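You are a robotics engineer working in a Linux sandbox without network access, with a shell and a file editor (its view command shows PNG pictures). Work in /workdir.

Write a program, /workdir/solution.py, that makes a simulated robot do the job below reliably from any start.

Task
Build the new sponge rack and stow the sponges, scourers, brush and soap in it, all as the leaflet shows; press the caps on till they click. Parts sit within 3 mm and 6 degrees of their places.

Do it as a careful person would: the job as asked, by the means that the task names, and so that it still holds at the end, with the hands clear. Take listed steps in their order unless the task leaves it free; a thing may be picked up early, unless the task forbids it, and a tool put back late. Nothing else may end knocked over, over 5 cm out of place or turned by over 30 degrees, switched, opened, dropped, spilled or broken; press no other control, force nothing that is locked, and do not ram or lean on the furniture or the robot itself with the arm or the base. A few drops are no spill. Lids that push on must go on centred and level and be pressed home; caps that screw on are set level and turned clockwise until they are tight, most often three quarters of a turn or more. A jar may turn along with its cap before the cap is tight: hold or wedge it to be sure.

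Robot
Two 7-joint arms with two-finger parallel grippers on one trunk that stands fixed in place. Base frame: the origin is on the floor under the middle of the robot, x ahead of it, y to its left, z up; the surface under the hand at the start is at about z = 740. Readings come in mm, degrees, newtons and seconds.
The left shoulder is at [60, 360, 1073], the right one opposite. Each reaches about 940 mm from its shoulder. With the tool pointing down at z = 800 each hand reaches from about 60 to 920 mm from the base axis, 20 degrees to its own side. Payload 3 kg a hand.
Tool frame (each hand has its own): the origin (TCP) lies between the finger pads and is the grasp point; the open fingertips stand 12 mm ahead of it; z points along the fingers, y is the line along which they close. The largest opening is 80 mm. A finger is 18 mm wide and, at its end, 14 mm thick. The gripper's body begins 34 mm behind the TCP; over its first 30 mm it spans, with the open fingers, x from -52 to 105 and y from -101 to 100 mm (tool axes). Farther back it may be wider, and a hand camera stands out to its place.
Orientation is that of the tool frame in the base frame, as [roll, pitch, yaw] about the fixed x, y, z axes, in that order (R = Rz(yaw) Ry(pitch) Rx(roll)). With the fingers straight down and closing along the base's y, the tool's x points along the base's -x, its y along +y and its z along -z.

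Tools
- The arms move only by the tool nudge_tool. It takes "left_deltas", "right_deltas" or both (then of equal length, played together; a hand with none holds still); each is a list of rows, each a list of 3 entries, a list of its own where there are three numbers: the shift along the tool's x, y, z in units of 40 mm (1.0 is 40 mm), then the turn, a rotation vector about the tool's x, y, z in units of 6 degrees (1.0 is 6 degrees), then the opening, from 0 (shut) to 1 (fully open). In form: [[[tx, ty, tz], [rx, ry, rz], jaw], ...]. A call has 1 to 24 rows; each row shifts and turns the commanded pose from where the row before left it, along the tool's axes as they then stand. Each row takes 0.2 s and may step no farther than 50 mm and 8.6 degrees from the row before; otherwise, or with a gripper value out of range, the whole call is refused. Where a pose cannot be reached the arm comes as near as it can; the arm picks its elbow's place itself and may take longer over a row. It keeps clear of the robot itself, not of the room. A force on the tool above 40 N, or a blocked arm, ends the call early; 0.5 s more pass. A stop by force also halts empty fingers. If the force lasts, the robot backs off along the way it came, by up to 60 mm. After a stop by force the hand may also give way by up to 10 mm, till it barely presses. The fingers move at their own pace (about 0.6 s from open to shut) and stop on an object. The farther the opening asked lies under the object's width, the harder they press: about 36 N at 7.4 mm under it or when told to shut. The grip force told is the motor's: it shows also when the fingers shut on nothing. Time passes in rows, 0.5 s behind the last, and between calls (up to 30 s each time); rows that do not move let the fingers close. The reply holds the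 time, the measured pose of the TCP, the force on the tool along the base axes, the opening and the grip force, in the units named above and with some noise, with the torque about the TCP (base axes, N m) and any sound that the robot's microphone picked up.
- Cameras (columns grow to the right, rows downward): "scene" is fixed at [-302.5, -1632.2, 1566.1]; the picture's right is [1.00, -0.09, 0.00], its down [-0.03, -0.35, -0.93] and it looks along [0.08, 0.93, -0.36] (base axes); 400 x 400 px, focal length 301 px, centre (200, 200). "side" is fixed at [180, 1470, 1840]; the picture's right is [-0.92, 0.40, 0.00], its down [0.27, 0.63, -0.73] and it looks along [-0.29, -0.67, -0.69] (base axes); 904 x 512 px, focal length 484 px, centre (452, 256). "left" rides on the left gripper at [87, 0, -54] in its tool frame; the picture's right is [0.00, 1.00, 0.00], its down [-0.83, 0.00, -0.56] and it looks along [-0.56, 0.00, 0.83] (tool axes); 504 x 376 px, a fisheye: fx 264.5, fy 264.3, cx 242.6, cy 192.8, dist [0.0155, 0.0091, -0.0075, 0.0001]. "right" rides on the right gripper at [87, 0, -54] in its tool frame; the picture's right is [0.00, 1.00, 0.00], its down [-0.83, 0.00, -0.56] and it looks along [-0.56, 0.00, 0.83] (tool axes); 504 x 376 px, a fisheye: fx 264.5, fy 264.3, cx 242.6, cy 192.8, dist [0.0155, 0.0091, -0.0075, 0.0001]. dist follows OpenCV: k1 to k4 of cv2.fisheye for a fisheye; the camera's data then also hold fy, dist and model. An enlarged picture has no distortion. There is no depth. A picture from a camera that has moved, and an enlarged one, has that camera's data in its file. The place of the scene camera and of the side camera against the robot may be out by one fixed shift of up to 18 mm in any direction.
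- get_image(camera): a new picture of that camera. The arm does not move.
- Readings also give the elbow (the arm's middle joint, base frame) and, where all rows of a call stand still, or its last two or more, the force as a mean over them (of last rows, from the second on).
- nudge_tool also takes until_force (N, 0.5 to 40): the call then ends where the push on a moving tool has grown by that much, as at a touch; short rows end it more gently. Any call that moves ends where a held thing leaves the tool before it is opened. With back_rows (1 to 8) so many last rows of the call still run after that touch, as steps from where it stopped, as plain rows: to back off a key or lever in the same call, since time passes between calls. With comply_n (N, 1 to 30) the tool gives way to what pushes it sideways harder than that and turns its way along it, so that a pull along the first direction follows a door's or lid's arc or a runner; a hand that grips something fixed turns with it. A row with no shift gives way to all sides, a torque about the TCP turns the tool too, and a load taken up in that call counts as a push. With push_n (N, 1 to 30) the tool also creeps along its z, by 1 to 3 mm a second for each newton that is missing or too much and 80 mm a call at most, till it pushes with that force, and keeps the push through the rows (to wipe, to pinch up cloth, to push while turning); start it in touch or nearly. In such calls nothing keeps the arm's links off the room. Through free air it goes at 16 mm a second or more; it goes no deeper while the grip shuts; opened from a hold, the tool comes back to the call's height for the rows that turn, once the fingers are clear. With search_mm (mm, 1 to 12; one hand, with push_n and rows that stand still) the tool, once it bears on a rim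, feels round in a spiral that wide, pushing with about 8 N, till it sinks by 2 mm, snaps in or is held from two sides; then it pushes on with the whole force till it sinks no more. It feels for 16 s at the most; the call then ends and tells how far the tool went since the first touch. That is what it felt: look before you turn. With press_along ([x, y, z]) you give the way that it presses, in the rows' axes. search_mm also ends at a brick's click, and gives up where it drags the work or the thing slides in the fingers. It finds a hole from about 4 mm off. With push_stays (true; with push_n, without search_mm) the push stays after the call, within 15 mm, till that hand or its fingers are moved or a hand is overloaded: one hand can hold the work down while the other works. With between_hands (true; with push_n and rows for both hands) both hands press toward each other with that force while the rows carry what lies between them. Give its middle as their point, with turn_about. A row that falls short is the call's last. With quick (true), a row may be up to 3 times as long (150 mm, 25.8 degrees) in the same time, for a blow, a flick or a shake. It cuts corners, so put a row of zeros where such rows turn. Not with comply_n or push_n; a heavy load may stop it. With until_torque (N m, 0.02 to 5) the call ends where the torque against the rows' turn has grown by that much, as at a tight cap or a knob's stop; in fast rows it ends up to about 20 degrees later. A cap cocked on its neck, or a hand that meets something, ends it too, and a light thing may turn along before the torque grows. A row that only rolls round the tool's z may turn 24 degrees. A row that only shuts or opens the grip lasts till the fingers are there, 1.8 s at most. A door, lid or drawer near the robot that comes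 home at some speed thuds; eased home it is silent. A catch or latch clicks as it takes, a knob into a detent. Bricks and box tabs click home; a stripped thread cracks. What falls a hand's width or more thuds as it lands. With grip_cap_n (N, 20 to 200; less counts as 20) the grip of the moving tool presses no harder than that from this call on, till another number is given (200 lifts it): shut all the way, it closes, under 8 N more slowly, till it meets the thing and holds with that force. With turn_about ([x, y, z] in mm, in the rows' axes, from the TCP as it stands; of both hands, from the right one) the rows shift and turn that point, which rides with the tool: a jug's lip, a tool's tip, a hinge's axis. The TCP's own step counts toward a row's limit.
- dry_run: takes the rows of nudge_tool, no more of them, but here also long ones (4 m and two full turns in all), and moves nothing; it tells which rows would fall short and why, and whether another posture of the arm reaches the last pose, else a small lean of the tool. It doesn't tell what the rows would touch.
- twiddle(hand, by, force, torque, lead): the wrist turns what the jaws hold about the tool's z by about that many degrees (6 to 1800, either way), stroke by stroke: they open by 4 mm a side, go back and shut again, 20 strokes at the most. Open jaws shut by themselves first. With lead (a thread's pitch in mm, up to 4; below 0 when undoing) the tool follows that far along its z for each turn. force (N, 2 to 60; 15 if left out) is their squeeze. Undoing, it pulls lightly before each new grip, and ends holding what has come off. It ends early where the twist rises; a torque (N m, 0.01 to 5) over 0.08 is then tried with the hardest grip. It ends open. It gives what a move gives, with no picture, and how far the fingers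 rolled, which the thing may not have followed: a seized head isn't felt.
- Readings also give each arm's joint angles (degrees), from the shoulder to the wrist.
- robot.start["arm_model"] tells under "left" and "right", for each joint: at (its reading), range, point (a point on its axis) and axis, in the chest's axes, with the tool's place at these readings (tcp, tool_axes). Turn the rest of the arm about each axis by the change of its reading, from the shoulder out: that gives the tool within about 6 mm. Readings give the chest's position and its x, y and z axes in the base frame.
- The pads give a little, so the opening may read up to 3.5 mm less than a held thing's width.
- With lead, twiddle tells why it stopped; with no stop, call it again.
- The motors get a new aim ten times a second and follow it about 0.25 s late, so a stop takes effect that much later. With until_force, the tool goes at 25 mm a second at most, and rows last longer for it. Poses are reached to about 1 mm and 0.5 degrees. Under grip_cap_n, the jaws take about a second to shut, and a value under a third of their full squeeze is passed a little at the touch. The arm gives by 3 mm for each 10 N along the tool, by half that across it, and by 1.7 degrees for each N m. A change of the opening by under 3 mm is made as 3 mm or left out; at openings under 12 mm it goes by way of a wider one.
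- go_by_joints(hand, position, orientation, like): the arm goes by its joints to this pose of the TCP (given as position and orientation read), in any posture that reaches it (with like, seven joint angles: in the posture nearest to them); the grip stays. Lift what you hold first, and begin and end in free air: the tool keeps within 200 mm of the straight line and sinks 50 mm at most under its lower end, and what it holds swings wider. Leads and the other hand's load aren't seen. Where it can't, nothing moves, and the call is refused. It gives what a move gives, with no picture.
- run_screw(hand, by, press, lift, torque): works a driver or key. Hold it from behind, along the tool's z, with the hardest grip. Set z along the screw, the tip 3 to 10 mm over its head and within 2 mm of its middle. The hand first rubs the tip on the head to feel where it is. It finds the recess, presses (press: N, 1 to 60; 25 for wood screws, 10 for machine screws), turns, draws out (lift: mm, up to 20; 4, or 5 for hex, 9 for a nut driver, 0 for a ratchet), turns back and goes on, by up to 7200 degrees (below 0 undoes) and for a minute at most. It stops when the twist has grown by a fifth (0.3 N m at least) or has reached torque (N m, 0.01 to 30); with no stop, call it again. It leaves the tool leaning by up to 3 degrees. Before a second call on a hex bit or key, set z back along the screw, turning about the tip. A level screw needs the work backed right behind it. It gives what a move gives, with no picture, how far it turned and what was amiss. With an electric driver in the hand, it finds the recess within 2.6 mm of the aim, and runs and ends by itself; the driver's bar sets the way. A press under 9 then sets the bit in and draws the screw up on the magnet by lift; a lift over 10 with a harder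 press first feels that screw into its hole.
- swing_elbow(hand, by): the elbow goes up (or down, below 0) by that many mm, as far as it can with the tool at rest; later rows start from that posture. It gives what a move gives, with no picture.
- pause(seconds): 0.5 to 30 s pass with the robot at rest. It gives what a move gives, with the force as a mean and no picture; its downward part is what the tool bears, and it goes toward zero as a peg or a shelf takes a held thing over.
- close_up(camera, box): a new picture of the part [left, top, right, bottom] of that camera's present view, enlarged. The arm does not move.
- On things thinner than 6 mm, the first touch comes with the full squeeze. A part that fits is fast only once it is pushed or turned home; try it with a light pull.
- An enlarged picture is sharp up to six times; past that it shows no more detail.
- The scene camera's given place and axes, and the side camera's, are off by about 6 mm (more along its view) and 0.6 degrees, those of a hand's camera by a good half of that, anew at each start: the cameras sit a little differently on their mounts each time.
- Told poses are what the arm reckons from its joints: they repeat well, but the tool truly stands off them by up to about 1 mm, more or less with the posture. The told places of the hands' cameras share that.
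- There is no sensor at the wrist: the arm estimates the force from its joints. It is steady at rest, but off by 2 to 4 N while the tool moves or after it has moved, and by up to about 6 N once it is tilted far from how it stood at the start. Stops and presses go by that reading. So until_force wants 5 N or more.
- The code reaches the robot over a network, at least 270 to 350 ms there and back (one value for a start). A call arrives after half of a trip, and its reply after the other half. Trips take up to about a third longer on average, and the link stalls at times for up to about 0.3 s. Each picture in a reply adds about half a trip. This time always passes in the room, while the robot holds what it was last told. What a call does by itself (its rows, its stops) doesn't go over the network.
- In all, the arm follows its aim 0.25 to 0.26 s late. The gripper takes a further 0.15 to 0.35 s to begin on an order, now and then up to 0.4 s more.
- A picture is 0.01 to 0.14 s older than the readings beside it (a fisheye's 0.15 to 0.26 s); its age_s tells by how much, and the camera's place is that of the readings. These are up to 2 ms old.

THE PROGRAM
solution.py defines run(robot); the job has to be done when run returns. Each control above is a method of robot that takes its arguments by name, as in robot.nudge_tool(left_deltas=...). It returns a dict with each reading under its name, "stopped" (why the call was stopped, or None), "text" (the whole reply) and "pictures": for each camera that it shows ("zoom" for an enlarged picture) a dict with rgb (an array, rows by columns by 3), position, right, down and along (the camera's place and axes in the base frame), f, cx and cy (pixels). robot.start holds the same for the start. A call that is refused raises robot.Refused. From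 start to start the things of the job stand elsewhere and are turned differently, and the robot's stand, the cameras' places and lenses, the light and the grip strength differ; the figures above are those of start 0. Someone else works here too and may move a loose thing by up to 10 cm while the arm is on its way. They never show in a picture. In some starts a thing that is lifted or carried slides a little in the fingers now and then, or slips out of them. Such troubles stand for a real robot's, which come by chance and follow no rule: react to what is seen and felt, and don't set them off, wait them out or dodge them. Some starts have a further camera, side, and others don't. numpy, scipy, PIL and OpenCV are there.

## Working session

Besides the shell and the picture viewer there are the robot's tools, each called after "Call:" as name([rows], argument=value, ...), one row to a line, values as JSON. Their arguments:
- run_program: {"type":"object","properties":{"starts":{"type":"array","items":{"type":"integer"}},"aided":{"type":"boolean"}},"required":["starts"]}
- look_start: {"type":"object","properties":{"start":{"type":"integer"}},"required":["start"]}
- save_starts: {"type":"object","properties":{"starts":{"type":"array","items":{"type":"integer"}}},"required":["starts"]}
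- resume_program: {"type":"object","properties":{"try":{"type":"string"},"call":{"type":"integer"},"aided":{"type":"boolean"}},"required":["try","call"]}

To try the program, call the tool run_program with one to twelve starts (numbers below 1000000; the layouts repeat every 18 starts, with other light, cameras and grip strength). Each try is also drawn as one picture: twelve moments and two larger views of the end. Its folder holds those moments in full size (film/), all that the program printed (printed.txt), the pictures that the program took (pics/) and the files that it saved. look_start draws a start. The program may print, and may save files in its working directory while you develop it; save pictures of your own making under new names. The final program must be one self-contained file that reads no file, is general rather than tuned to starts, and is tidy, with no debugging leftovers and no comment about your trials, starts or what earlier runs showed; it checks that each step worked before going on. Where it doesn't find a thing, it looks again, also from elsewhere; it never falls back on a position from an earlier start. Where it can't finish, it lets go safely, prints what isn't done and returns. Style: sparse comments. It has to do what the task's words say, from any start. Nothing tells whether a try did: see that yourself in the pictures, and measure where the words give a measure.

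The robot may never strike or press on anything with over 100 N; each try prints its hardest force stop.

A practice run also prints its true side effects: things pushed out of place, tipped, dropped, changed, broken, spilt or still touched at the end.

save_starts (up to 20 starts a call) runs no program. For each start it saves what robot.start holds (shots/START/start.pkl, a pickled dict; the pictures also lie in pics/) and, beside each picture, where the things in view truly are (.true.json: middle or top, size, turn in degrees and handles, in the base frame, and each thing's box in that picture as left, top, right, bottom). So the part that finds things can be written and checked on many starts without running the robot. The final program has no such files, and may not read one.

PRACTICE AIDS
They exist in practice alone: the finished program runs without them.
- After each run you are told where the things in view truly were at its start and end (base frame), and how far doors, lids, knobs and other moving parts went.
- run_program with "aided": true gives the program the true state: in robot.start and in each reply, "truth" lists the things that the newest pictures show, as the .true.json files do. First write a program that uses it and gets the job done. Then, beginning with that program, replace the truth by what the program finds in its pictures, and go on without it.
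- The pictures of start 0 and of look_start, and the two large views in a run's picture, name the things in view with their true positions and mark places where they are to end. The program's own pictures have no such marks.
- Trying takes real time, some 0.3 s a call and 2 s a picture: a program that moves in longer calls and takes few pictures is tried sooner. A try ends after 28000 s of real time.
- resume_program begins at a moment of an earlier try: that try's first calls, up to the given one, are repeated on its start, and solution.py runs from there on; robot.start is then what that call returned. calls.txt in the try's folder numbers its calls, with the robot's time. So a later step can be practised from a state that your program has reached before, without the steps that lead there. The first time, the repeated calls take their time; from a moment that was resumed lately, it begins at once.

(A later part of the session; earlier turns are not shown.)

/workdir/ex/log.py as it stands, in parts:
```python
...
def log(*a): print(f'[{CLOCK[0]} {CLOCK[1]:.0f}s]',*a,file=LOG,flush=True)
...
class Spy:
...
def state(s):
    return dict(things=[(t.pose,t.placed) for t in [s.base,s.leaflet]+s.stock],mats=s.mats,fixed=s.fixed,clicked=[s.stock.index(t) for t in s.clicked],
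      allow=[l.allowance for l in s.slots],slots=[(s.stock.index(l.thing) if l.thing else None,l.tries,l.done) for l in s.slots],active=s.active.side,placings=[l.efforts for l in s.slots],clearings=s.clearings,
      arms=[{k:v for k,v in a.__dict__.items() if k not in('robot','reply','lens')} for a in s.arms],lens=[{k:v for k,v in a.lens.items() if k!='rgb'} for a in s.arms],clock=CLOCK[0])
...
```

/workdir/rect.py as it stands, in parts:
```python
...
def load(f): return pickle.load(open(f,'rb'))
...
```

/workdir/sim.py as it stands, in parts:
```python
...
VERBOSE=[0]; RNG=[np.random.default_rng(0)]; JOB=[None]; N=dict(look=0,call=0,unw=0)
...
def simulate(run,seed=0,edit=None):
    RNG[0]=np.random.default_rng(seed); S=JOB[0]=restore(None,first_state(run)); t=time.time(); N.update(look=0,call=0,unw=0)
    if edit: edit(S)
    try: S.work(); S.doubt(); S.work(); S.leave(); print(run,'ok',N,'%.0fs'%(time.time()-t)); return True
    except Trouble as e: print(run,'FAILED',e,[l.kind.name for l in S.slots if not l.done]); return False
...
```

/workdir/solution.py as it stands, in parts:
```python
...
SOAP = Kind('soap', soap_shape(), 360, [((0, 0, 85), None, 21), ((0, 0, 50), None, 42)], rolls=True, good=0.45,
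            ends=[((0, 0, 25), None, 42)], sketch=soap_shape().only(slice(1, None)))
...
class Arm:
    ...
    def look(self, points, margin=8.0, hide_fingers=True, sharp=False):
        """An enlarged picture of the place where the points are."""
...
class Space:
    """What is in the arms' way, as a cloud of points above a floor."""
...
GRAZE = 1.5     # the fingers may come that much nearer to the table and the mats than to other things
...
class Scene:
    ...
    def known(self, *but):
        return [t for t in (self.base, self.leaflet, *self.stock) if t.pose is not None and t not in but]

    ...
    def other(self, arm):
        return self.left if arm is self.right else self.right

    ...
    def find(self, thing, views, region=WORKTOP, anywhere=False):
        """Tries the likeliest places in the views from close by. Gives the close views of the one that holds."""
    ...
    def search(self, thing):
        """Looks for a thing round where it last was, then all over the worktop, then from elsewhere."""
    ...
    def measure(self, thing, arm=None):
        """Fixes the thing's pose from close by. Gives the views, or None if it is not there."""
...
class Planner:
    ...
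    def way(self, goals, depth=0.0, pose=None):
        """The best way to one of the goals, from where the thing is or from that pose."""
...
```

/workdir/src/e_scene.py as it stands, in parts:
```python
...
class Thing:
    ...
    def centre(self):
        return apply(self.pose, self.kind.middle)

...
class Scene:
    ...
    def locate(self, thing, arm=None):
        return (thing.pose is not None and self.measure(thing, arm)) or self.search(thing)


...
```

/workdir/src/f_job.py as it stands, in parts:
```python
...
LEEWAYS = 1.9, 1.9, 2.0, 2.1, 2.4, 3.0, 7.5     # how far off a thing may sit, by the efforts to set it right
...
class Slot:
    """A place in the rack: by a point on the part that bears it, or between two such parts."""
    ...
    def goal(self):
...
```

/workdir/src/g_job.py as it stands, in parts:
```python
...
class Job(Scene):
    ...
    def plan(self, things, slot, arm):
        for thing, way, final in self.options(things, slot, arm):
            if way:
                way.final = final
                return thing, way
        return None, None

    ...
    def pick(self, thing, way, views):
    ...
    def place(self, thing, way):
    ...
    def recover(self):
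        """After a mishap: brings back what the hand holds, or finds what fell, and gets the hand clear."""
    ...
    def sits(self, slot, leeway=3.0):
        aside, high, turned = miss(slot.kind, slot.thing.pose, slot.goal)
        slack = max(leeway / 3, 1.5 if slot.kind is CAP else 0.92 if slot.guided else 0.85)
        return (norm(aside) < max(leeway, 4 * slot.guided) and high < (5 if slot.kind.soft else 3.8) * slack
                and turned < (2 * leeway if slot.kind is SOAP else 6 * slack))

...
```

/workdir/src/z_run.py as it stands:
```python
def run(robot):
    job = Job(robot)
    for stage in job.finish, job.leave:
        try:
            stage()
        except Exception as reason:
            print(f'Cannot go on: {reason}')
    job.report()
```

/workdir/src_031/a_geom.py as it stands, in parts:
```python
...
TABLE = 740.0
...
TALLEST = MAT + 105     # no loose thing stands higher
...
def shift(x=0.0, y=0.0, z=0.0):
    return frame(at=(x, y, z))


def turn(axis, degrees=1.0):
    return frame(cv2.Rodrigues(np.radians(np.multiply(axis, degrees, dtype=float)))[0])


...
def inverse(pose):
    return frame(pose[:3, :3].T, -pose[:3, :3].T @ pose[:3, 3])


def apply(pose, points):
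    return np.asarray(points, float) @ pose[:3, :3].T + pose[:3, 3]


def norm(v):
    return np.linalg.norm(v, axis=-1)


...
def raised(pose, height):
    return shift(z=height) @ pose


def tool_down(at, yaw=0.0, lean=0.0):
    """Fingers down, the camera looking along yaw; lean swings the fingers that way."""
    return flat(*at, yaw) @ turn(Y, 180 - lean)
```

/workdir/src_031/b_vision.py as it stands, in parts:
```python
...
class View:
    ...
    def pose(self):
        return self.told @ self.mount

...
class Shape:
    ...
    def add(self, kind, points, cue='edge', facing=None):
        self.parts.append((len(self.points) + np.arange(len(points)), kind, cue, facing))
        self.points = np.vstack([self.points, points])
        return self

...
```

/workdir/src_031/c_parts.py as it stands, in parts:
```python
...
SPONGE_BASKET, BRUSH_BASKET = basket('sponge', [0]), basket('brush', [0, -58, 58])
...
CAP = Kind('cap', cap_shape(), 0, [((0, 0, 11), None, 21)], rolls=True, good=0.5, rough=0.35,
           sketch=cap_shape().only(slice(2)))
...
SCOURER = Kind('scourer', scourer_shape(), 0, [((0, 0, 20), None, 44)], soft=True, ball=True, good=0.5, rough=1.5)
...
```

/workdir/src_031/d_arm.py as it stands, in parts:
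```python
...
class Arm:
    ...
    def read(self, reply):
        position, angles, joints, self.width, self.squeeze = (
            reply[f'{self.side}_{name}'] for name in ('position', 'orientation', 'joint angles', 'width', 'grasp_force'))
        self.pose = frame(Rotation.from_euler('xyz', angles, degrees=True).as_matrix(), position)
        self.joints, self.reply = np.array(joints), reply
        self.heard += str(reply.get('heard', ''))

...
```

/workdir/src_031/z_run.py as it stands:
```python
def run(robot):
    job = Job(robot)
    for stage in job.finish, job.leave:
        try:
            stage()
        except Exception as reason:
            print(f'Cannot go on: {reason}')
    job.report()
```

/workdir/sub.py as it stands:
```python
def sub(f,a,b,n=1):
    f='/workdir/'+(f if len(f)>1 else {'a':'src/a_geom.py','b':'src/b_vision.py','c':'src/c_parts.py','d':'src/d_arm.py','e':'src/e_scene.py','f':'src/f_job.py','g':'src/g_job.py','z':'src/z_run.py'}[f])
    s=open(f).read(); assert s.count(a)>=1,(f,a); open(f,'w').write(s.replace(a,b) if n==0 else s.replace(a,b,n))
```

View /workdir/v/a.png

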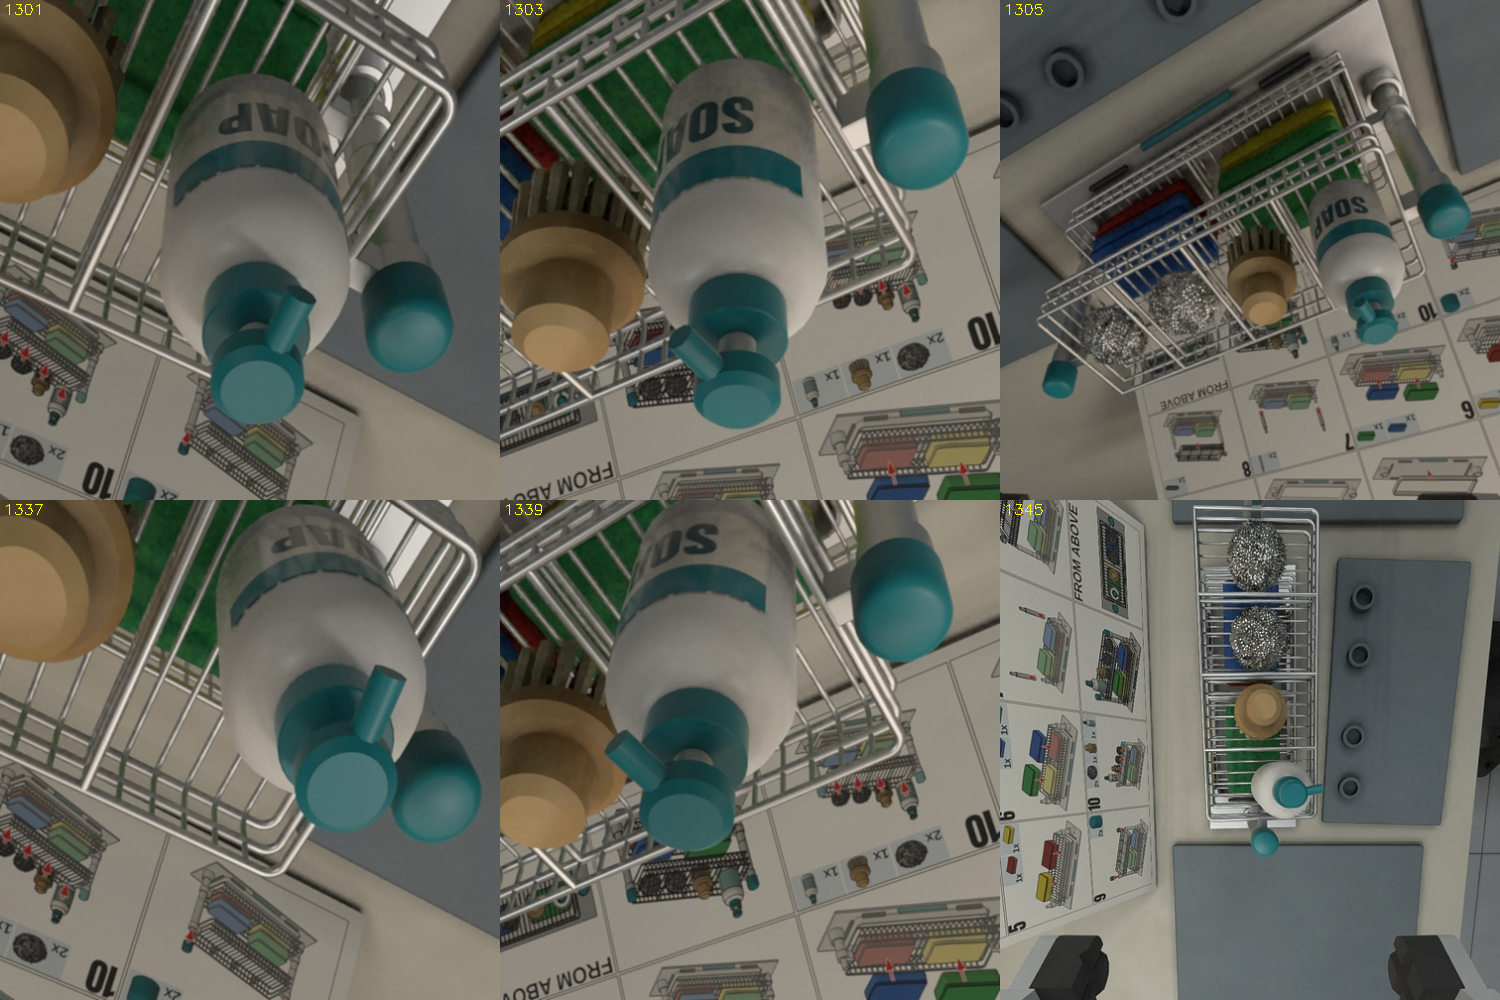

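```bash
cd /workdir; cat > picks.py <<'E'
import json,glob,os,numpy as np,sys
C=np.column_stack([[0,1,0],[-0.8276,0,-0.5613],[-0.5613,0,0.8276]])
def track(d):
    out=[]
    for f in sorted(glob.glob(d+'/pics/*_zoom.json'),key=lambda f:int(os.path.basename(f).split('_')[0])):
        j=json.load(open(f)); T=np.column_stack([j['right'],j['down'],j['along']])@C.T
        out.append((int(os.path.basename(f).split('_')[0]),np.array(j['position'])-T@[87,0,-54],T))
    return out
def base(n):
    for f in glob.glob(f'shots/{n%18}/pics/*.true.json'):
        for t in json.load(open(f))['things']:
            if t['name']=='rack base': return np.array(t['centre']),np.radians(t['yaw'])
def picks(d):
    tr=track(d)
    return [(a,b,c) for a,b,c in zip(tr,tr[1:],tr[2:]) if 42<b[1][2]-a[1][2]<48.5 and 5<=b[0]-a[0]<=9 and np.abs(a[2]-b[2]).max()<.03]
if __name__=='__main__':
  for pat in sys.argv[1:]:
    for d in sorted(glob.glob('runs/'+pat)):
        c,y=base(int(d.split('start')[1])); ax=np.array([np.cos(y),np.sin(y),0]); ay=np.array([-ax[1],ax[0],0]); out=[]; ps=picks(d)
        for a,b,_ in ps:
            u,v,z=(a[1]-c)@ax,(a[1]-c)@ay,a[1][2]
            if abs(u)<150 and abs(v)<55:
                name=('cap' if z>900 else 'tall' if z>850 else 'short') if abs(u)>120 else 'soap' if z>945 else 'brush' if z>912 else ('ubasket' if abs(u)<10 else 'scourer%d'%round(u/58+.5)) if z>880 else 'pan' if z<775 else 'lbasket' if abs(u)<10 else (('green','blue') if z>812 else ('yellow','red'))[int(u>0)]
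                out.append(f'{name}:{a[0]}')
        print(d[5:],len(ps),' '.join(out))
E
python picks.py '029_*' '031_*' '033_*'
```

```text
029_start100 22 pan:324 green:637 scourer2:992 brush:1113 brush:1151
029_start101 19 yellow:552 yellow:596
029_start102 22 yellow:588 green:842 scourer2:1188 brush:1315
029_start103 19 red:522
029_start104 3 
029_start105 19 scourer2:916 brush:1036
029_start106 21 yellow:498 red:583
029_start107 20 green:641 scourer1:1036
031_start108 20 yellow:471 red:560 scourer2:972
031_start109 21 red:554 scourer2:1022 scourer1:1102
031_start110 22 yellow:489 red:578 scourer2:1109
031_start111 22 yellow:471 red:559 green:651 cap:779 scourer2:1061
031_start112 19 pan:305 green:633
031_start113 20 yellow:527 green:656 brush:1082
031_start114 21 yellow:485 red:627 red:670 blue:801
031_start115 19 red:519 red:561
033_start116 20 scourer1:925 brush:1003
033_start117 21 yellow:511 blue:679 soap:1102
033_start118 25 pan:393 yellow:610 green:780 cap:995 scourer2:1127 scourer1:1207 scourer1:1243
033_start119 19 yellow:568 scourer2:1002
033_start120 20 yellow:484 soap:1168
033_start121 29 pan:304 yellow:529 scourer1:1056 soap:1181 soap:1215 soap:1251 soap:1285 soap:1320 soap:1484 soap:1520 brush:1663
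033_start122 18 red:515
033_start123 20 red:531 brush:1052
```

```bash
cd /workdir; cp -r src src_033; cp solution.py solution_033.py; grep -n -A3 "class Trouble\|class Impasse" src/a_geom.py; grep -n -A4 "^def tool_down" src/a_geom.py; cat > p.py <<'E'
from sub import sub
# spout
sub('f',"""def grips(kind, pose):""",'''def snags(kind, grip):
    """Whether the soap's spout points at a finger."""
    return kind is SOAP and grip[2, 3] > 70 and abs(grip[1, 1]) > 0.3


def grips(kind, pose):''')
sub('f',"""            yield cost + 0.4 * slant + 60 * abs(tool[2, 1]), inverse(pose) @ tool, width""",
"""            yield cost + 0.4 * slant + 60 * abs(tool[2, 1]) + 80 * snags(kind, grip), inverse(pose) @ tool, width""")
sub('f',"""        parting = next((way.width + spare for spare in (6, 14, 30) if""","""        spares = (30,) if snags(self.kind, way.grip) else (6, 14, 30)
        parting = next((way.width + spare for spare in spares if""")
# rolled grips
sub('f',"""    for cost, grip, back, width in found:
""","""    if kind.ball:    # with the hand rolled, one finger reaches it over a basket's wall
        for yaw, roll, back in itertools.product(range(0, 360, 15), (-25, -15, 15, 25), (7, 10, 13)):
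            found.append((60 + 4 * back, tool_down(kind.middle, yaw) @ turn(X, roll), back, 44))
    for cost, grip, back, width in found:
""")
# lost things
sub('e',"""    attempts: list = field(default_factory=list)    # the ways in which a hand has reached for it
""","""    attempts: list = field(default_factory=list)    # the ways in which a hand has reached for it
    haunts: list = field(default_factory=list)      # while it is lost, the room that it may take up in the rack
""")
sub('e',"""    def space(self, *but, floor=TABLE - GRAZE):
        return Space([apply(t.pose, t.kind.cloud) for t in self.known(*but)] + self.fixed, floor)

    def travel(self, arm, goal, space=None, load=None):
        \"\"\"An empty hand stays above all loose things, wherever they may be by now.\"\"\"
""","""    def clouds(self, *but):
        return [apply(t.pose, t.kind.cloud) for t in self.known(*but)] + self.fixed

    def space(self, *but):
        return Space(self.clouds(*but), TABLE - GRAZE)

    def airspace(self):
        \"\"\"An empty hand stays above all loose and lost things, wherever they may be by now.\"\"\"
        return Space(sum((t.haunts for t in self.stock), self.clouds()), TALLEST)

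    def travel(self, arm, goal, space=None, load=None):
""")
sub('e',"self.space(floor=TALLEST)","self.airspace()",0)
sub('e',"""        last = None if thing.pose is None else thing.centre
        thing.pose, thing.placed = None, False
""","""        last, placed = None if thing.pose is None else thing.centre, thing.placed
        if placed:
            thing.haunts.append(apply(thing.pose, thing.kind.cloud))
        thing.pose, thing.placed = None, False
        thing.haunts += [apply(raised(t.pose, thing.kind.high[2] - 25), t.kind.cloud) for t in self.stock if t.placed and t.kind.airy]
""")
sub('e',"""            close = self.find(thing, views, region) or self.find(thing, views, region, anywhere=True)
            if close:
                return close
""","""            close = self.find(thing, views, region, anywhere=placed) or self.find(thing, views, region, anywhere=not placed)
            if close:
                thing.haunts = []
                return close
""")
sub('e',"""        return (thing.pose is not None and self.measure(thing, arm)) or self.search(thing)
""","""        \"\"\"Gives close views of the thing. Before one in the rack counts as lost, the other hand has a look.\"\"\"
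        return ((thing.pose is not None and self.measure(thing, arm))
                or (thing.placed and self.measure(thing, self.other(self.active))) or self.search(thing))
""")
E
python p.py; grep -n "floor=" src/*.py; ls ex; cat ex/e5.py ex/log.py build.py
```

```text
18:class Trouble(Exception):
19-    """A step did not work out; it may be tried again."""
20-    weight = 1
21-
--
23:class Impasse(Trouble):
24-    """Trying again is unlikely to help."""
25-    weight = 6
26-
111:def tool_down(at, yaw=0.0, lean=0.0):
112-    """Fingers down, the camera looking along yaw; lean swings the fingers that way."""
113-    return flat(*at, yaw) @ turn(Y, 180 - lean)
114-
115-
src/b_vision.py:3:def contrast(a, b, floor=-1.0):
src/d_arm.py:226:    def __init__(self, clouds=(), floor=TABLE):
src/f_job.py:94:    return raised(tool, max(0, 5 - Space(floor=TALLEST).clearance(tool, np.append(finger_boxes(OPEN), HAND, 0))))
src/f_job.py:146:        self.itself = Space([thing.kind.cloud], floor=-np.inf)
e1.py
e2.py
e3.py
e4.py
e5.py
e6.py
inj.py
inj2.py
log.py
restore.py
_run=run
def run(robot): _run(Spy(robot)); log('END cpu %.0f'%time.process_time(),'MB',__import__('resource').getrusage(0).ru_maxrss//1024)
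import pickle, time, traceback
from PIL import Image
LOG=open('log.txt','w'); JLOG=open('joints.txt','w'); TRUTH=[None]; SHOTS=[]; CLOCK=[0,0]
def log(*a): print(f'[{CLOCK[0]} {CLOCK[1]:.0f}s]',*a,file=LOG,flush=True)
def show(p): return np.round([*p[:3,3],heading(p[:3,0]),angle(p[:3,2],Z)],1).tolist()
def pack(v):
    d=dict(v.__dict__); d['cues']={}; d['rgb']=cv2.imencode('.png',v.rgb)[1]; d['free']=cv2.imencode('.png',v.free)[1]; return d
def draw(view,items,label='',spacing=4):
    im=np.clip(255*(view.rgb/230.)**0.8,0,255).astype(np.uint8)
    for shape,pose in items:
        P=apply(pose,shape.points)
        for a,b,s,cue,n in shape.edges(view,pose,spacing):
            for u in view.project(P[a]+(P[b]-P[a])*s[:,None]): im[int(np.clip(round(u[1]),0,im.shape[0]-1)),int(np.clip(round(u[0]),0,im.shape[1]-1))]=(255,0,60)
    cv2.putText(im,label,(3,14),0,.5,(255,255,0)); return im
def snap(views,kind,pose,label,guess=None):
    n=len(SHOTS); SHOTS.append(label)
    Image.fromarray(np.hstack([draw(v,[(kind.shape,pose)],f'{n} {label}') for v in views])).save(f'f{n:03d}.jpg',quality=88)
    pickle.dump((kind.name,pose,guess,[pack(v) for v in views]),open(f'f{n:03d}.pkl','wb'))
    if TRUTH[0]: pickle.dump(TRUTH[0],open(f't{n:03d}.pkl','wb'))
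    return n
def wrap_method(cls,name,after=None,before=None):
    old=getattr(cls,name)
    def new(*a,**k):
        if before: before(*a,**k)
        t=time.process_time()
        try: r=old(*a,**k)
        except Exception as e:
            if not isinstance(e,Trouble) and not getattr(e,'told',0): log('FAILED',traceback.format_exc())
            if not getattr(e,'told',0): log('TROUBLE in',name,e); e.told=1
            raise
        if after: after(r,time.process_time()-t,*a,**k)
        return r
    setattr(cls,name,new)
class Spy:
    def __init__(s,robot): s.r=robot; s.start=robot.start; s.Refused=robot.Refused
    def __getattr__(s,n):
        def f(**k):
            r=getattr(s.r,n)(**k); CLOCK[0]+=1; CLOCK[1]=r.get('time_s',CLOCK[1])
            side='left' if 'left_deltas' in k or k.get('hand')=='left' else 'right'
            extra={a:b for a,b in r.items() if not a.startswith(('left','right','chest')) and 'times;' not in a and 'so far' not in a and 'stopped in' not in a and a not in('text','pictures','truth','time_s','stopped','taken')}
            if n!='close_up': print(CLOCK[0],n,side,r.get(side+'_position'),r.get(side+'_orientation'),r.get(side+'_joint angles'),r.get(side+'_force'),r.get(side+'_width'),r.get(side+'_grasp_force'),file=JLOG,flush=True)
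            if 'truth' in r and n=='close_up': TRUTH[:]=[r['truth']]
            if r.get('stopped') or extra: log('  ',side,str(r['stopped'])[8:80],extra or '',r.get(side+'_position'),r.get(side+'_force'),r.get(side+'_width'))
            return r
        return f
DEPTH=[0]
def inner(*a,**k): DEPTH[0]+=1
def _refine(r,t,s,thing,views,*a,**k):
    DEPTH[0]-=1
    log(' refine',thing.kind.name,show(r[0]),'%.2f'%r[1],np.round(apply(r[0],thing.kind.middle)-thing.centre,1).tolist(),'f%d'%snap(views,thing.kind,r[0],thing.kind.name,thing.pose))
wrap_method(Scene,'refine',_refine,inner)
def _cand(r,t,s,thing,*a,**k):
    DEPTH[0]-=1; log(' cand',thing.kind.name,[show(p) for p in r[:3]],'%.0fs'%t)
wrap_method(Scene,'candidates',_cand,inner)
_fit=fit; FITS=[]
def fit(shape,pose,views,*a,**k):
    r=_fit(shape,pose,views,*a,**k); FITS.append((shape,views if len(views)<2 else None,r)); del FITS[:-60]
    if not DEPTH[0]:
        kind=[k for k in STOCK+[BASE,LEAFLET] if k.shape is shape]
        if not kind: log(' fit other %.2f'%r[1]); return r
        kind=kind[0]
        log(' fit',kind.name,'%.2f'%r[1],np.round(apply(r[0],kind.middle)-apply(pose,kind.middle),1).tolist(),rotvec(r[0]@inverse(pose)).round(1).tolist(),'f%d'%snap(views,kind,r[0],kind.name+' fit',pose))
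    return r
_cg=Job.check_grip
def check_grip(s,*a):
    h=s.hold; before=h.way.arm.pose@inverse(h.way.grip); DEPTH[0]+=1; FITS.clear(); kind=h.thing.kind
    try: _cg(s,*a)
    finally:
        DEPTH[0]-=1
        if FITS:
            p=max((r for _,_,r in FITS),key=lambda r:r[1])[0]; sh=[r[1] for _,_,r in FITS if r[0] is h.thing.pose] or [FITS[0][2][1]]; p=FITS[0][2][0] if h.thing.pose is not None and gap(h.thing.pose,before)[0]<1e-6 else h.thing.pose; k=copy.copy(kind); k.shape=FITS[0][0]
            if TRUTH[0]:
                T=TRUTH[0]['things'] if isinstance(TRUTH[0],dict) else TRUTH[0]
                t=min(T,key=lambda t:norm(np.array(t['centre'])-h.thing.centre)); a=h.way.arm
                log('  TRUE',t['name'],'in tool',apply(inverse(a.pose),t['centre']).round(1).tolist(),'est',apply(inverse(a.pose),h.thing.centre).round(1).tolist(),t.get('yaw'),t.get('tilt'))
            log(' grip' if gap(h.thing.pose,before)[0]<1e-6 else ' grip SLID',kind.name,np.round(sh,2),'best %.2f'%max(r[1] for _,_,r in FITS),np.round(apply(p,kind.middle)-apply(before,kind.middle),1).tolist(),rotvec(p@inverse(before)).round(1).tolist(),'f%d'%snap(FITS[0][1],k,p,kind.name+' grip',before))
Job.check_grip=check_grip
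def _plan(r,t,s,*a):
    thing,w=r
    if not w: return log('NO plan %.0fs'%t)
    T=thing.pose@w.grip; P=w.goal@w.grip
    log('plan',thing.kind.name,w.arm.side,'' if w.final else 'DETOUR','slant %.0f->%.0f'%(angle(T[:3,2],-Z),angle(P[:3,2],-Z)),'yaw %.0f->%.0f'%(heading(T[:3,1])-90,heading(P[:3,1])-90),'grip',w.grip[:3,3].round().tolist(),'open',w.opening,w.parting,'goal',show(w.goal),'%.1fs'%t)
wrap_method(Job,'plan',_plan)
wrap_method(Job,'pick',lambda r,t,s,thing,w,*a:log('picked width',w.arm.width,w.arm.squeeze))
wrap_method(Job,'release',None,lambda s,arm,*a:log('release',np.array(arm.reply[arm.side+'_force']),'width',arm.width,'thing',show(s.hold.thing.pose) if s.hold else ''))
wrap_method(Job,'make_room',lambda r,t,s:log('make_room',r)); wrap_method(Job,'recover'); wrap_method(Job,'finish'); wrap_method(Job,'leave'); wrap_method(Scene,'measure'); wrap_method(Scene,'rearrange',lambda r,t,s,a,g:log('rearranged',a.side,a.joints.round().tolist()),lambda s,a,g:log('rearrange',a.side,a.joints.round().tolist()))
wrap_method(Job,'press',lambda r,t,s,cap:log('PRESSED',cap in s.clicked))
def state(s):
    return dict(things=[(t.pose,t.placed) for t in [s.base,s.leaflet]+s.stock],mats=s.mats,fixed=s.fixed,clicked=[s.stock.index(t) for t in s.clicked],
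      allow=[l.allowance for l in s.slots],slots=[(s.stock.index(l.thing) if l.thing else None,l.tries,l.done) for l in s.slots],active=s.active.side,placings=[l.efforts for l in s.slots],clearings=s.clearings,
      arms=[{k:v for k,v in a.__dict__.items() if k not in('robot','reply','lens')} for a in s.arms],lens=[{k:v for k,v in a.lens.items() if k!='rgb'} for a in s.arms],clock=CLOCK[0])
def _adv(s,slot):
    log('== advance',slot.kind.name,slot.tries); pickle.dump(state(s),open('state%d.pkl'%CLOCK[0],'wb'))
wrap_method(Job,'advance',None,_adv)
wrap_method(Scene,'search',None,lambda s,t:log('SEARCH',t.kind.name))
def _sits(r,t,s,slot,*a):
    if not a: return
    o,h,a=miss(slot.kind,slot.thing.pose,slot.goal); log('SITS' if r else 'MISS',slot.kind.name,o[:2].round(1).tolist(),round(h,1),round(a,1))
wrap_method(Job,'sits',_sits)
wrap_method(Scene,'calibrate',lambda r,t,s,arm,*a:log('cal',arm.side,r[0].round(1).tolist(),'%.2f'%r[1]))
SURVEYS=[]
def _survey(r,t,s,*a):
    pickle.dump(dict(views=[pack(v) for v in r]),open('survey%s.pkl'%(len(SURVEYS) or ''),'wb')); SURVEYS.append(0)
wrap_method(Scene,'survey',_survey)
def _stock(r,t,s):
    d=pickle.load(open('survey.pkl','rb')); d.update(things=[(t.kind.name,t.pose) for t in s.known()],mats=s.mats); pickle.dump(d,open('survey.pkl','wb'))
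    log('STOCK',[(t.kind.name,show(t.pose)) for t in s.known()],'mats',[(show(p),h.round().tolist()) for p,h in s.mats],'cpu %.0f'%time.process_time())
wrap_method(Scene,'take_stock',_stock)
import glob,sys
src=''.join(open(f).read() for f in sorted(glob.glob('/workdir/src/[a-y]_*.py')))
src+=''.join(open(f).read() for f in (sys.argv[1:] or ['/workdir/src/z_run.py']))
open('/workdir/solution.py','w').write(src); compile(src,'s','exec')
```

```bash
cd /workdir; cat > p.py <<'E'
from sub import sub
sub('f',"LEEWAYS = 1.9, 1.9, 2.0, 2.1, 2.4, 3.0, 7.5     # how","LEEWAYS = 1.9, 1.9, 2.0, 2.1, 2.4, 3.0, 3.0, 7.5, 7.5, 28    # how")
sub('f',"LEEWAYS[min(self.efforts, 6)]","LEEWAYS[min(self.efforts, len(LEEWAYS) - 1)]")
sub('g',"""        slack = max(leeway / 3, 1.5 if slot.kind is CAP else 0.92 if slot.guided else 0.85)
        return (norm(aside) < max(leeway, 4 * slot.guided) and high < (5 if slot.kind.soft else 3.8) * slack
                and turned < (2 * leeway if slot.kind is SOAP else 6 * slack))
""","""        slack = np.clip(leeway / 3, 1.5 if slot.kind is CAP else 0.92 if slot.guided else 0.85, 2.5)
        return (norm(aside) < (np.clip(leeway, 4, 7.5) if slot.guided else leeway)
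                and high < (5 if slot.kind.soft else 3.8) * slack and turned < (2 * leeway if slot.kind is SOAP else 6 * slack))
""")
sub('g',"""        if slot.thing and slot.thing.placed:
            self.locate(slot.thing, self.active)
            if self.sits(slot, slot.leeway) or slot.thing in self.clicked:
                slot.thing.placed = True
""","""        if slot.thing and slot.thing.pose is not None and (slot.thing.placed or self.sits(slot, LEEWAYS[-1])):
            self.locate(slot.thing, self.active)
            slot.thing.placed = bool(slot.thing.placed or self.sits(slot, LEEWAYS[-1]))
            if self.sits(slot, slot.leeway) or slot.thing in self.clicked:
""")
E
python p.py; python build.py; sed -n '/def advance/,/def finish/p' src/g_job.py; cat > t54.py <<'E'
exec(open('sim.py').read().split("if __name__")[0])
VERBOSE[0]=1
def editor(offs):
    def ed(S):
        S.clearings=0
        for l in S.slots:
            t=next(t for t in S.stock if t.kind is l.kind and not t.placed); t.pose=l.goal; t.placed=True; l.thing=t; l.done=True; l.efforts=1
            if l.kind is CAP: S.clicked.add(t)
        for k,o in offs:
            l=S.slots[k]; l.thing.pose=l.goal@shift(*o); l.done=False
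    return ed
Job.doubt=lambda s:None
if __name__=='__main__':
    for a in sys.argv[1:]:
        r,o=a.split(':'); print(a); simulate(r,0,editor(eval(o)))
E
export OMP_NUM_THREADS=1 OPENBLAS_NUM_THREADS=1; (timeout 150 python -u t54.py '026_start31:[(13,(-5,-22)),(14,(-4,-22))]' > /tmp/a.txt 2>&1 & timeout 150 python -u t54.py '028_start57:[(14,(2,21))]' '028_start57:[(13,(2,12))]' '028_start57:[(14,(0,-10))]' > /tmp/b.txt 2>&1; wait); cat /tmp/a.txt; echo; cat /tmp/b.txt
```

```text
    def advance(self, slot):
        """Takes a step nearer to having the slot filled, or finds that it is."""
        if slot.thing and slot.thing.pose is not None and (slot.thing.placed or self.sits(slot, LEEWAYS[-1])):
            self.locate(slot.thing, self.active)
            slot.thing.placed = bool(slot.thing.placed or self.sits(slot, LEEWAYS[-1]))
            if self.sits(slot, slot.leeway) or slot.thing in self.clicked:
                if slot.kind is CAP and slot.thing not in self.clicked:
                    self.press(slot.thing)
                slot.done, slot.efforts, slot.true = True, max(slot.efforts, 4), self.sits(slot)
                return
            aside = miss(slot.kind, slot.thing.pose, slot.goal)[0]
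            slot.allowance = shift(*-0.35 * aside * (norm(aside) < 6 and not slot.depth))
        slot.tries += 1
        things = [slot.thing] if slot.thing else [t for t in self.stock if t.kind is slot.kind and all(s.thing is not t for s in self.slots)]
        for thing in things:
            if thing.pose is None:
                self.search(thing)
        things.sort(key=lambda t: t.centre[1] * np.sign(self.base.centre[1] - slot.goal[1, 3]) * (-1) ** (slot.tries // 3))
        thing, way, views = self.prepare(things, slot)
        if not way.width:
            return self.shove(thing, way)
        self.pick(thing, way, views)
        if thing in things:
            slot.thing = thing
        self.place(thing, way)
        thing.placed, thing.attempts = way.final, []
        slot.efforts += way.final
        if way.final and clicks(way.arm.heard):
            self.clicked.add(thing)

    def finish(self):
026_start31:[(13,(-5,-22)),(14,(-4,-22))]
   scourer left  slant 15->15 open +20 room 4.5/1.1 part +6 grip [0.0, 4.0, 33.0]
   scourer right  slant 15->15 open +28 room 6.0/1.7 part +6 grip [-0.0, 4.0, 33.0]
026_start31 ok {'look': 20, 'call': 56, 'unw': 1} 43s

028_start57:[(14,(2,21))]
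   scourer right  slant 15->15 open +28 room 4.5/1.0 part +6 grip [0.0, -4.0, 33.0]
028_start57 ok {'look': 10, 'call': 32, 'unw': 1} 23s
028_start57:[(13,(2,12))]
   scourer left  slant 15->15 open +8 room 2.8/1.0 part +6 grip [1.0, -4.0, 33.0]
028_start57 ok {'look': 10, 'call': 26, 'unw': 0} 18s
028_start57:[(14,(0,-10))]
   scourer left  slant 15->15 open +8 room 3.4/1.1 part +6 grip [1.0, 4.0, 33.0]
028_start57 ok {'look': 10, 'call': 27, 'unw': 0} 21s
```

```bash
cd /workdir; cat ex/e6.py; ls runs/028_start57/state* | sort -V | head -2; ls runs/026_start31/state* | sort -V | head -1; cat > ex/e7.py <<'E'
import glob,re
def run(robot):
    robot=Spy(robot); S=Job(robot)
    for r in '028_start57','026_start31':
        st=pickle.load(open(min(glob.glob(f'/workdir/runs/{r}/state*.pkl'),key=lambda f:int(re.findall(r'state(\d+)',f)[0])),'rb'))
        if abs(st['arms'][0]['zero']-S.left.zero).max()<.3: break
    else: print('no state'); return
    for a,d in zip(S.arms,st['arms']): a.mount[:]=d['mount']
    for t,(p,pl) in zip([S.base,S.leaflet]+S.stock,st['things']): t.pose,t.placed=p,pl
    S.mats,S.fixed=st['mats'],st['fixed']
    B=next(t for t in S.stock if t.kind is BRUSH_BASKET); B.placed=True
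    top=Slot(BRUSH_BASKET,[],0,129,thing=B)
    ball=max((t for t in S.stock if t.kind is SCOURER),key=lambda t:t.centre[1])
    S.glance=lambda *a:None
    for x,y in (29,-20),(29,0),(32,20),(29,0),(26,-13),(29,0):
        slot=Slot(SCOURER,[top],x,132,thing=ball); slot.allowance=B.pose@shift(0,y)@inverse(B.pose)
        for _ in range(3):
            try:
                S.recover(); views=S.locate(ball,S.active)
                log('AT',apply(inverse(B.pose),ball.centre).round(1).tolist())
                thing,way=S.plan([ball],slot,S.active)
                if not way: break
                print((x,y),way.arm.side,way.final,way.grip[:3,3].round().tolist(),'from',apply(inverse(B.pose),ball.centre).round(1).tolist())
                S.pick(thing,way,views); print(' width',way.arm.width,way.arm.squeeze); S.place(thing,way); thing.placed,thing.attempts=way.final,[]
                if way.final: break
            except Trouble as e: print(e)
    S.locate(ball,S.active); print(apply(inverse(B.pose),ball.centre).round(1).tolist())
E
python build.py ex/log.py ex/e7.py
```

```text
def run(robot):
    S=Job(robot); S.floor=TABLE+130; out=[]
    f=open('dry.txt','w')
    for arm in S.arms:
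        S.use(arm); s=arm.sign
        S.travel(arm,tool_down((450,s*100,1000),-s*30))
        for x,y,yaw,lean in itertools.product((270,330,400,500),(0,-150,-250,-330),(-60,0,-120),(0,15)):
            if lean and x>330: continue
            goal=tool_down((x,s*y,780),s*yaw,lean); top=raised(goal,120)
            poses=sweep(arm.aim,top,arm.shoulder,False)+between(top,goal,30)
            j=arm.joints; J=[]
            for p in poses:
                j=arm.reach(p,j) if j is not None else None
                J.append(j)
            use=poses if len(poses)<=24 else [poses[int(k)] for k in np.linspace(0,len(poses)-1,24)]
            rows=[]; a=arm.aim
            for p in use:
                st=inverse(a)@p; a=p; rows.append([(st[:3,3]/40).tolist(),(rotvec(st)/6).tolist(),1])
            r=robot.dry_run(**{arm.side+'_deltas':rows})
            print(arm.side,x,y,yaw,lean,len(rows),None if j is None else j.round().tolist(),r['text'][:330].replace('\n',' '),file=f,flush=True)
runs/028_start57/state194.pkl
runs/028_start57/state225.pkl
runs/026_start31/state199.pkl
```

Call:
run_program(starts=[57,31], aided=true)

```text
start 57: the program ran to its end; ended at 567 s after 199 calls; force stops 0; side effects: none; picture: runs/034_start57/film.png
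truly, at the start (base frame, mm): rack base middle [573.0, 261.0, 753.0], turned -92.0 degrees; drip pan middle [378.0, 254.0, 758.0], turned -89.0 degrees; sponge basket middle [532.0, 511.0, 765.0], turned -8.0 degrees; brush basket middle [530.0, 676.0, 765.0], turned 169.0 degrees; short post middle [451.0, 301.0, 786.0], turned -89.0 degrees; tall post middle [450.0, 361.0, 804.0], turned -89.0 degrees; short post middle [453.0, 211.0, 786.0], turned -89.0 degrees; tall post middle [454.0, 151.0, 804.0], turned -89.0 degrees; yellow dish sponge middle [452.0, 9.0, 764.0], turned -89.0 degrees; green dish sponge middle [537.0, -114.0, 764.0], turned -94.0 degrees; red dish sponge middle [448.0, -195.0, 759.0], turned -3.0 degrees; blue dish sponge middle [542.0, 6.0, 761.0], turned -95.0 degrees; soap dispenser middle [623.0, -148.0, 801.0], turned -92.0 degrees; pot brush middle [325.0, -111.0, 773.0], turned 36.0 degrees; wire scourer middle [655.0, 17.0, 767.0], turned 98.0 degrees; wire scourer middle [613.0, -84.0, 767.0], turned 76.0 degrees
truly, at the end (base frame, mm): rack base middle [573.0, 261.0, 753.0], turned -92.0 degrees; drip pan middle [378.0, 254.0, 758.0], turned -89.0 degrees; sponge basket middle [531.0, 511.0, 765.0], turned -8.0 degrees; brush basket middle [531.0, 703.0, 764.0], turned -171.0 degrees; short post middle [451.0, 301.0, 786.0], turned -89.0 degrees; tall post middle [450.0, 361.0, 804.0], turned -89.0 degrees; short post middle [453.0, 211.0, 786.0], turned -89.0 degrees; tall post middle [454.0, 151.0, 804.0], turned -89.0 degrees; yellow dish sponge middle [452.0, 9.0, 764.0], turned -89.0 degrees; green dish sponge middle [537.0, -114.0, 764.0], turned -94.0 degrees; red dish sponge middle [448.0, -195.0, 759.0], turned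 -3.0 degrees; blue dish sponge middle [542.0, 6.0, 761.0], turned -95.0 degrees; soap dispenser middle [623.0, -148.0, 801.0], turned -92.0 degrees; pot brush middle [325.0, -111.0, 773.0], turned 37.0 degrees; wire scourer middle [500.0, 715.0, 768.0], turned -177.0 degrees; wire scourer middle [613.0, -84.0, 767.0], turned 76.0 degrees
(29, -20) left True [1.0, 3.0, 27.0] from [-249.5, 622.1, 14.5]
 width 34.3 14.8
the scourer does not go down into its place
(29, -20) left True [-1.0, 2.0, 27.0] from [-248.4, 625.0, 15.1]
 width 34.3 15.1
the scourer does not go down into its place
(29, -20) left True [3.0, -1.0, 27.0] from [-250.2, 628.6, 15.8]
 width 35.5 15.2
(29, 0) left True [-4.0, 1.0, 33.0] from [34.3, -26.6, 18.3]
 width 24.2 0.1
the scourer has slipped out
[35.7, -33.8, 16.6]

start 31: the program ran to its end; ended at 411 s after 125 calls; force stops 0; side effects: none; picture: runs/034_start31/film.png
truly, at the start (base frame, mm): rack base middle [630.0, 113.0, 753.0], turned -89.0 degrees; drip pan middle [433.0, 109.0, 758.0], turned -92.0 degrees; sponge basket middle [570.0, 348.0, 765.0], turned 0.0 degrees; brush basket middle [596.0, 538.0, 765.0], turned 36.0 degrees; short post middle [508.0, 152.0, 786.0], turned -92.0 degrees; tall post middle [510.0, 212.0, 804.0], turned -92.0 degrees; short post middle [505.0, 62.0, 786.0], turned -92.0 degrees; tall post middle [503.0, 2.0, 804.0], turned -92.0 degrees; yellow dish sponge middle [475.0, -172.0, 764.0], turned 159.0 degrees; green dish sponge middle [590.0, -270.0, 764.0], turned -92.0 degrees; red dish sponge middle [435.0, -274.0, 762.0], turned -174.0 degrees; blue dish sponge middle [590.0, -150.0, 761.0], turned -93.0 degrees; soap dispenser middle [743.0, -153.0, 791.0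], turned 120.0 degrees; pot brush middle [376.0, -202.0, 773.0], turned 150.0 degrees; wire scourer middle [672.0, -226.0, 767.0], turned -94.0 degrees; wire scourer middle [750.0, -300.0, 757.0], turned 147.0 degrees
truly, at the end (base frame, mm): rack base middle [630.0, 113.0, 753.0], turned -89.0 degrees; drip pan middle [433.0, 109.0, 758.0], turned -92.0 degrees; sponge basket middle [570.0, 348.0, 765.0], turned 0.0 degrees; brush basket middle [605.0, 526.0, 765.0], turned 32.0 degrees; short post middle [508.0, 152.0, 786.0], turned -92.0 degrees; tall post middle [510.0, 212.0, 804.0], turned -92.0 degrees; short post middle [505.0, 62.0, 786.0], turned -92.0 degrees; tall post middle [503.0, 2.0, 804.0], turned -92.0 degrees; yellow dish sponge middle [475.0, -172.0, 764.0], turned 159.0 degrees; green dish sponge middle [590.0, -270.0, 764.0], turned -92.0 degrees; red dish sponge middle [435.0, -274.0, 762.0], turned -174.0 degrees; blue dish sponge middle [590.0, -150.0, 761.0], turned -93.0 degrees; soap dispenser middle [743.0, -153.0, 791.0], turned 120.0 degrees; pot brush middle [376.0, -202.0, 773.0], turned 150.0 degrees; wire scourer middle [643.0, 524.0, 770.0], turned -105.0 degrees; wire scourer middle [750.0, -300.0, 757.0], turned 147.0 degrees
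(29, -20) left True [-1.0, 2.0, 27.0] from [-383.9, -661.8, -54.9]
 width 35.0 16.3
(29, 0) left False [-3.0, 6.0, 32.0] from [28.2, -26.9, 18.0]
 width 23.5 0.1
the scourer has slipped out
(32, 20) left True [-3.0, 6.0, 32.0] from [28.9, -32.7, 18.3]
 width 24.8 0.1
the scourer has slipped out
[29.1, -38.5, 18.1]
```

```bash
cd /workdir; python build.py; grep -v "refine\|fit other" runs/034_start31/log.txt | cut -c1-210 | head -40; python picks.py '034_*'; python - <<'E'
from picks import *
for d in 'runs/034_start31','runs/034_start57': print([(a[0],b[0]) for a,b,c in picks(d)])
E
grep -n "" runs/034_start31/joints.txt | awk '{print $1,$4,$5,$6,$(NF-4),$(NF-3),$(NF-2),$(NF-1),$NF}' | sed -n 22,42p
```

```text
[6 16s] AT [-383.9, -661.8, -54.9]
[6 16s] plan scourer left  slant 15->15 yaw 30->36 grip [-1.0, 2.0, 27.0] open 52 58 goal [630.5, 537.3, 755.3, 5.8, 0.0] 10.2s
[13 43s]  fit scourer 0.86 [0.9, -0.0, 0.0] [0.0, 0.0, 0.0] f3
[17 51s] picked width 35.0 16.3
[18 51s]   TRUE wire scourer in tool [-0.6, -1.0, 9.4] est [-1.4, 0.0, 9.4] -94.0 0
[18 51s]  grip scourer [0.68] best 0.68 [0.1, -0.6, 0.1] [0.0, -0.0, 0.0] f4
[21 61s]   TRUE wire scourer in tool [-1.3, 0.1, 9.9] est [-1.4, 0.0, 9.4] -88.0 0
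[21 61s]  grip scourer [0.87] best 0.87 [0.2, -0.5, -0.1] [-0.0, 0.0, 0.0] f5
[24 66s]    left in row 3 (left hand): the force on the tool changed by as much as was as  [628.4, 538.0, 785.6] [-1.9, 0.3, -0.8] 35.0
[24 66s] release [-1.9  0.3 -0.8] width 35.0 thing [631.0, 536.8, 759.4, 5.6, 0.2]
[33 84s] AT [28.2, -26.9, 18.0]
[33 84s] plan scourer left DETOUR slant 25->25 yaw 36->-45 grip [-3.0, 6.0, 32.0] open 57 50 goal [673.2, 456.8, 752.6, -75.0, 0.0] 8.5s
[41 112s]  fit scourer 0.82 [1.0, -0.3, 0.1] [0.0, -0.0, 0.0] f9
[43 117s]    left in row 2 (left hand): the held thing left the tool; the commanded pose i  [629.7, 540.3, 790.3] [0.3, -0.2, 1.7] 24.1
[45 120s] picked width 23.5 0.1
[46 123s] SEARCH scourer
[58 132s]  cand scourer [] 0s
[58 132s]  cand scourer [[637.2, 528.4, 754.2, 0.0, 0.0], [655.2, 535.5, 754.7, 0.0, 0.0], [593.5, 554.6, 754.2, 0.0, 0.0]] 0s
[66 152s] AT [28.8, -32.5, 18.1]
[66 152s] NO plan 30s
[70 189s] AT [28.9, -32.7, 18.3]
[70 189s] plan scourer left  slant 25->25 yaw 29->-144 grip [-3.0, 6.0, 32.0] open 52 50 goal [609.4, 571.3, 752.4, -174.2, 0.0] 7.1s
[78 215s]  fit scourer 0.81 [0.8, -0.6, 0.0] [-0.0, 0.0, -0.0] f15
[80 220s]    left in row 2 (left hand): the held thing left the tool; the commanded pose i  [634.7, 536.7, 790.3] [1.3, -0.4, 1.4] 24.8
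[82 223s] picked width 24.8 0.1
[83 225s] SEARCH scourer
[96 235s]  cand scourer [[704.4, 555.7, 746.9, 0.0, 0.0]] 0s
[101 250s]  cand scourer [[640.7, 521.9, 754.5, 0.0, 0.0], [658.0, 528.1, 745.0, 0.0, 0.0], [670.1, 539.4, 747.1, 0.0, 0.0]] 0s
[109 266s] AT [29.3, -38.5, 18.4]
[109 266s] NO plan 29s
[113 303s] AT [29.4, -38.3, 17.7]
[113 303s] NO plan 26s
[117 338s] AT [29.0, -38.5, 18.4]
[117 338s] NO plan 29s
[121 375s] AT [29.5, -38.3, 17.9]
[121 375s] NO plan 27s
034_start31 1 
034_start57 3 
[(18, 24)]
[(19, 25), (81, 87), (138, 144)]
22:28 [618.2, 552.1, 847.3] [0.4, -2.3, 0.9] 79.9 0.0
23:29 [640.1, 531.1, 902.8] [0.2, -1.4, -1.6] 79.9 0.0
24:31 [620.4, 536.4, 901.6] [-0.5, 0.4, -1.0] 79.9 0.1
25:32 [620.6, 536.2, 901.7] [-0.7, 0.0, -0.4] 79.9 0.1
26:34 [619.4, 548.4, 928.1] [0.0, -0.9, -1.1] 79.9 0.1
27:35 [619.1, 553.7, 892.6] [-0.1, -1.0, -0.2] 79.9 0.0
28:36 [619.0, 553.7, 892.8] [0.1, -0.8, -0.2] 57.1 0.2
29:37 [618.8, 553.4, 823.7] [-0.9, -1.5, -1.2] 57.1 0.1
30:39 [618.7, 553.6, 824.8] [0.3, -0.9, -2.2] 57.1 0.0
31:40 [630.2, 538.1, 784.0] [-1.1, -0.1, 0.1] 57.1 0.0
32:42 [631.0, 538.7, 787.7] [1.2, -2.3, 7.2] 29.2 15.6
33:43 [629.7, 540.3, 790.3] [0.3, -0.2, 1.7] 24.1 1.8
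34:44 [629.7, 540.3, 790.4] [0.9, 0.1, 1.7] 24.1 2.0
35:45 [630.4, 538.0, 828.5] [0.1, 0.0, -0.4] 23.5 0.1
36:46 [630.3, 538.0, 828.6] [0.1, 0.0, -0.1] 79.9 0.0
37:47 [675.1, 533.2, 1123.9] [1.3, 1.1, 0.0] 79.9 0.0
38:53 [519.5, 533.4, 1107.4] [0.7, -0.7, -0.3] 79.9 0.2
39:59 [642.5, 519.2, 896.1] [-0.2, 0.4, -0.8] 79.9 0.1
40:61 [627.1, 528.4, 896.4] [1.1, -0.8, 1.1] 79.9 0.1
41:63 [629.1, 523.7, 894.0] [1.3, -1.3, -0.1] 79.9 0.0
42:65 [643.9, 519.7, 894.3] [1.5, 0.3, -0.7] 79.9 0.0
```

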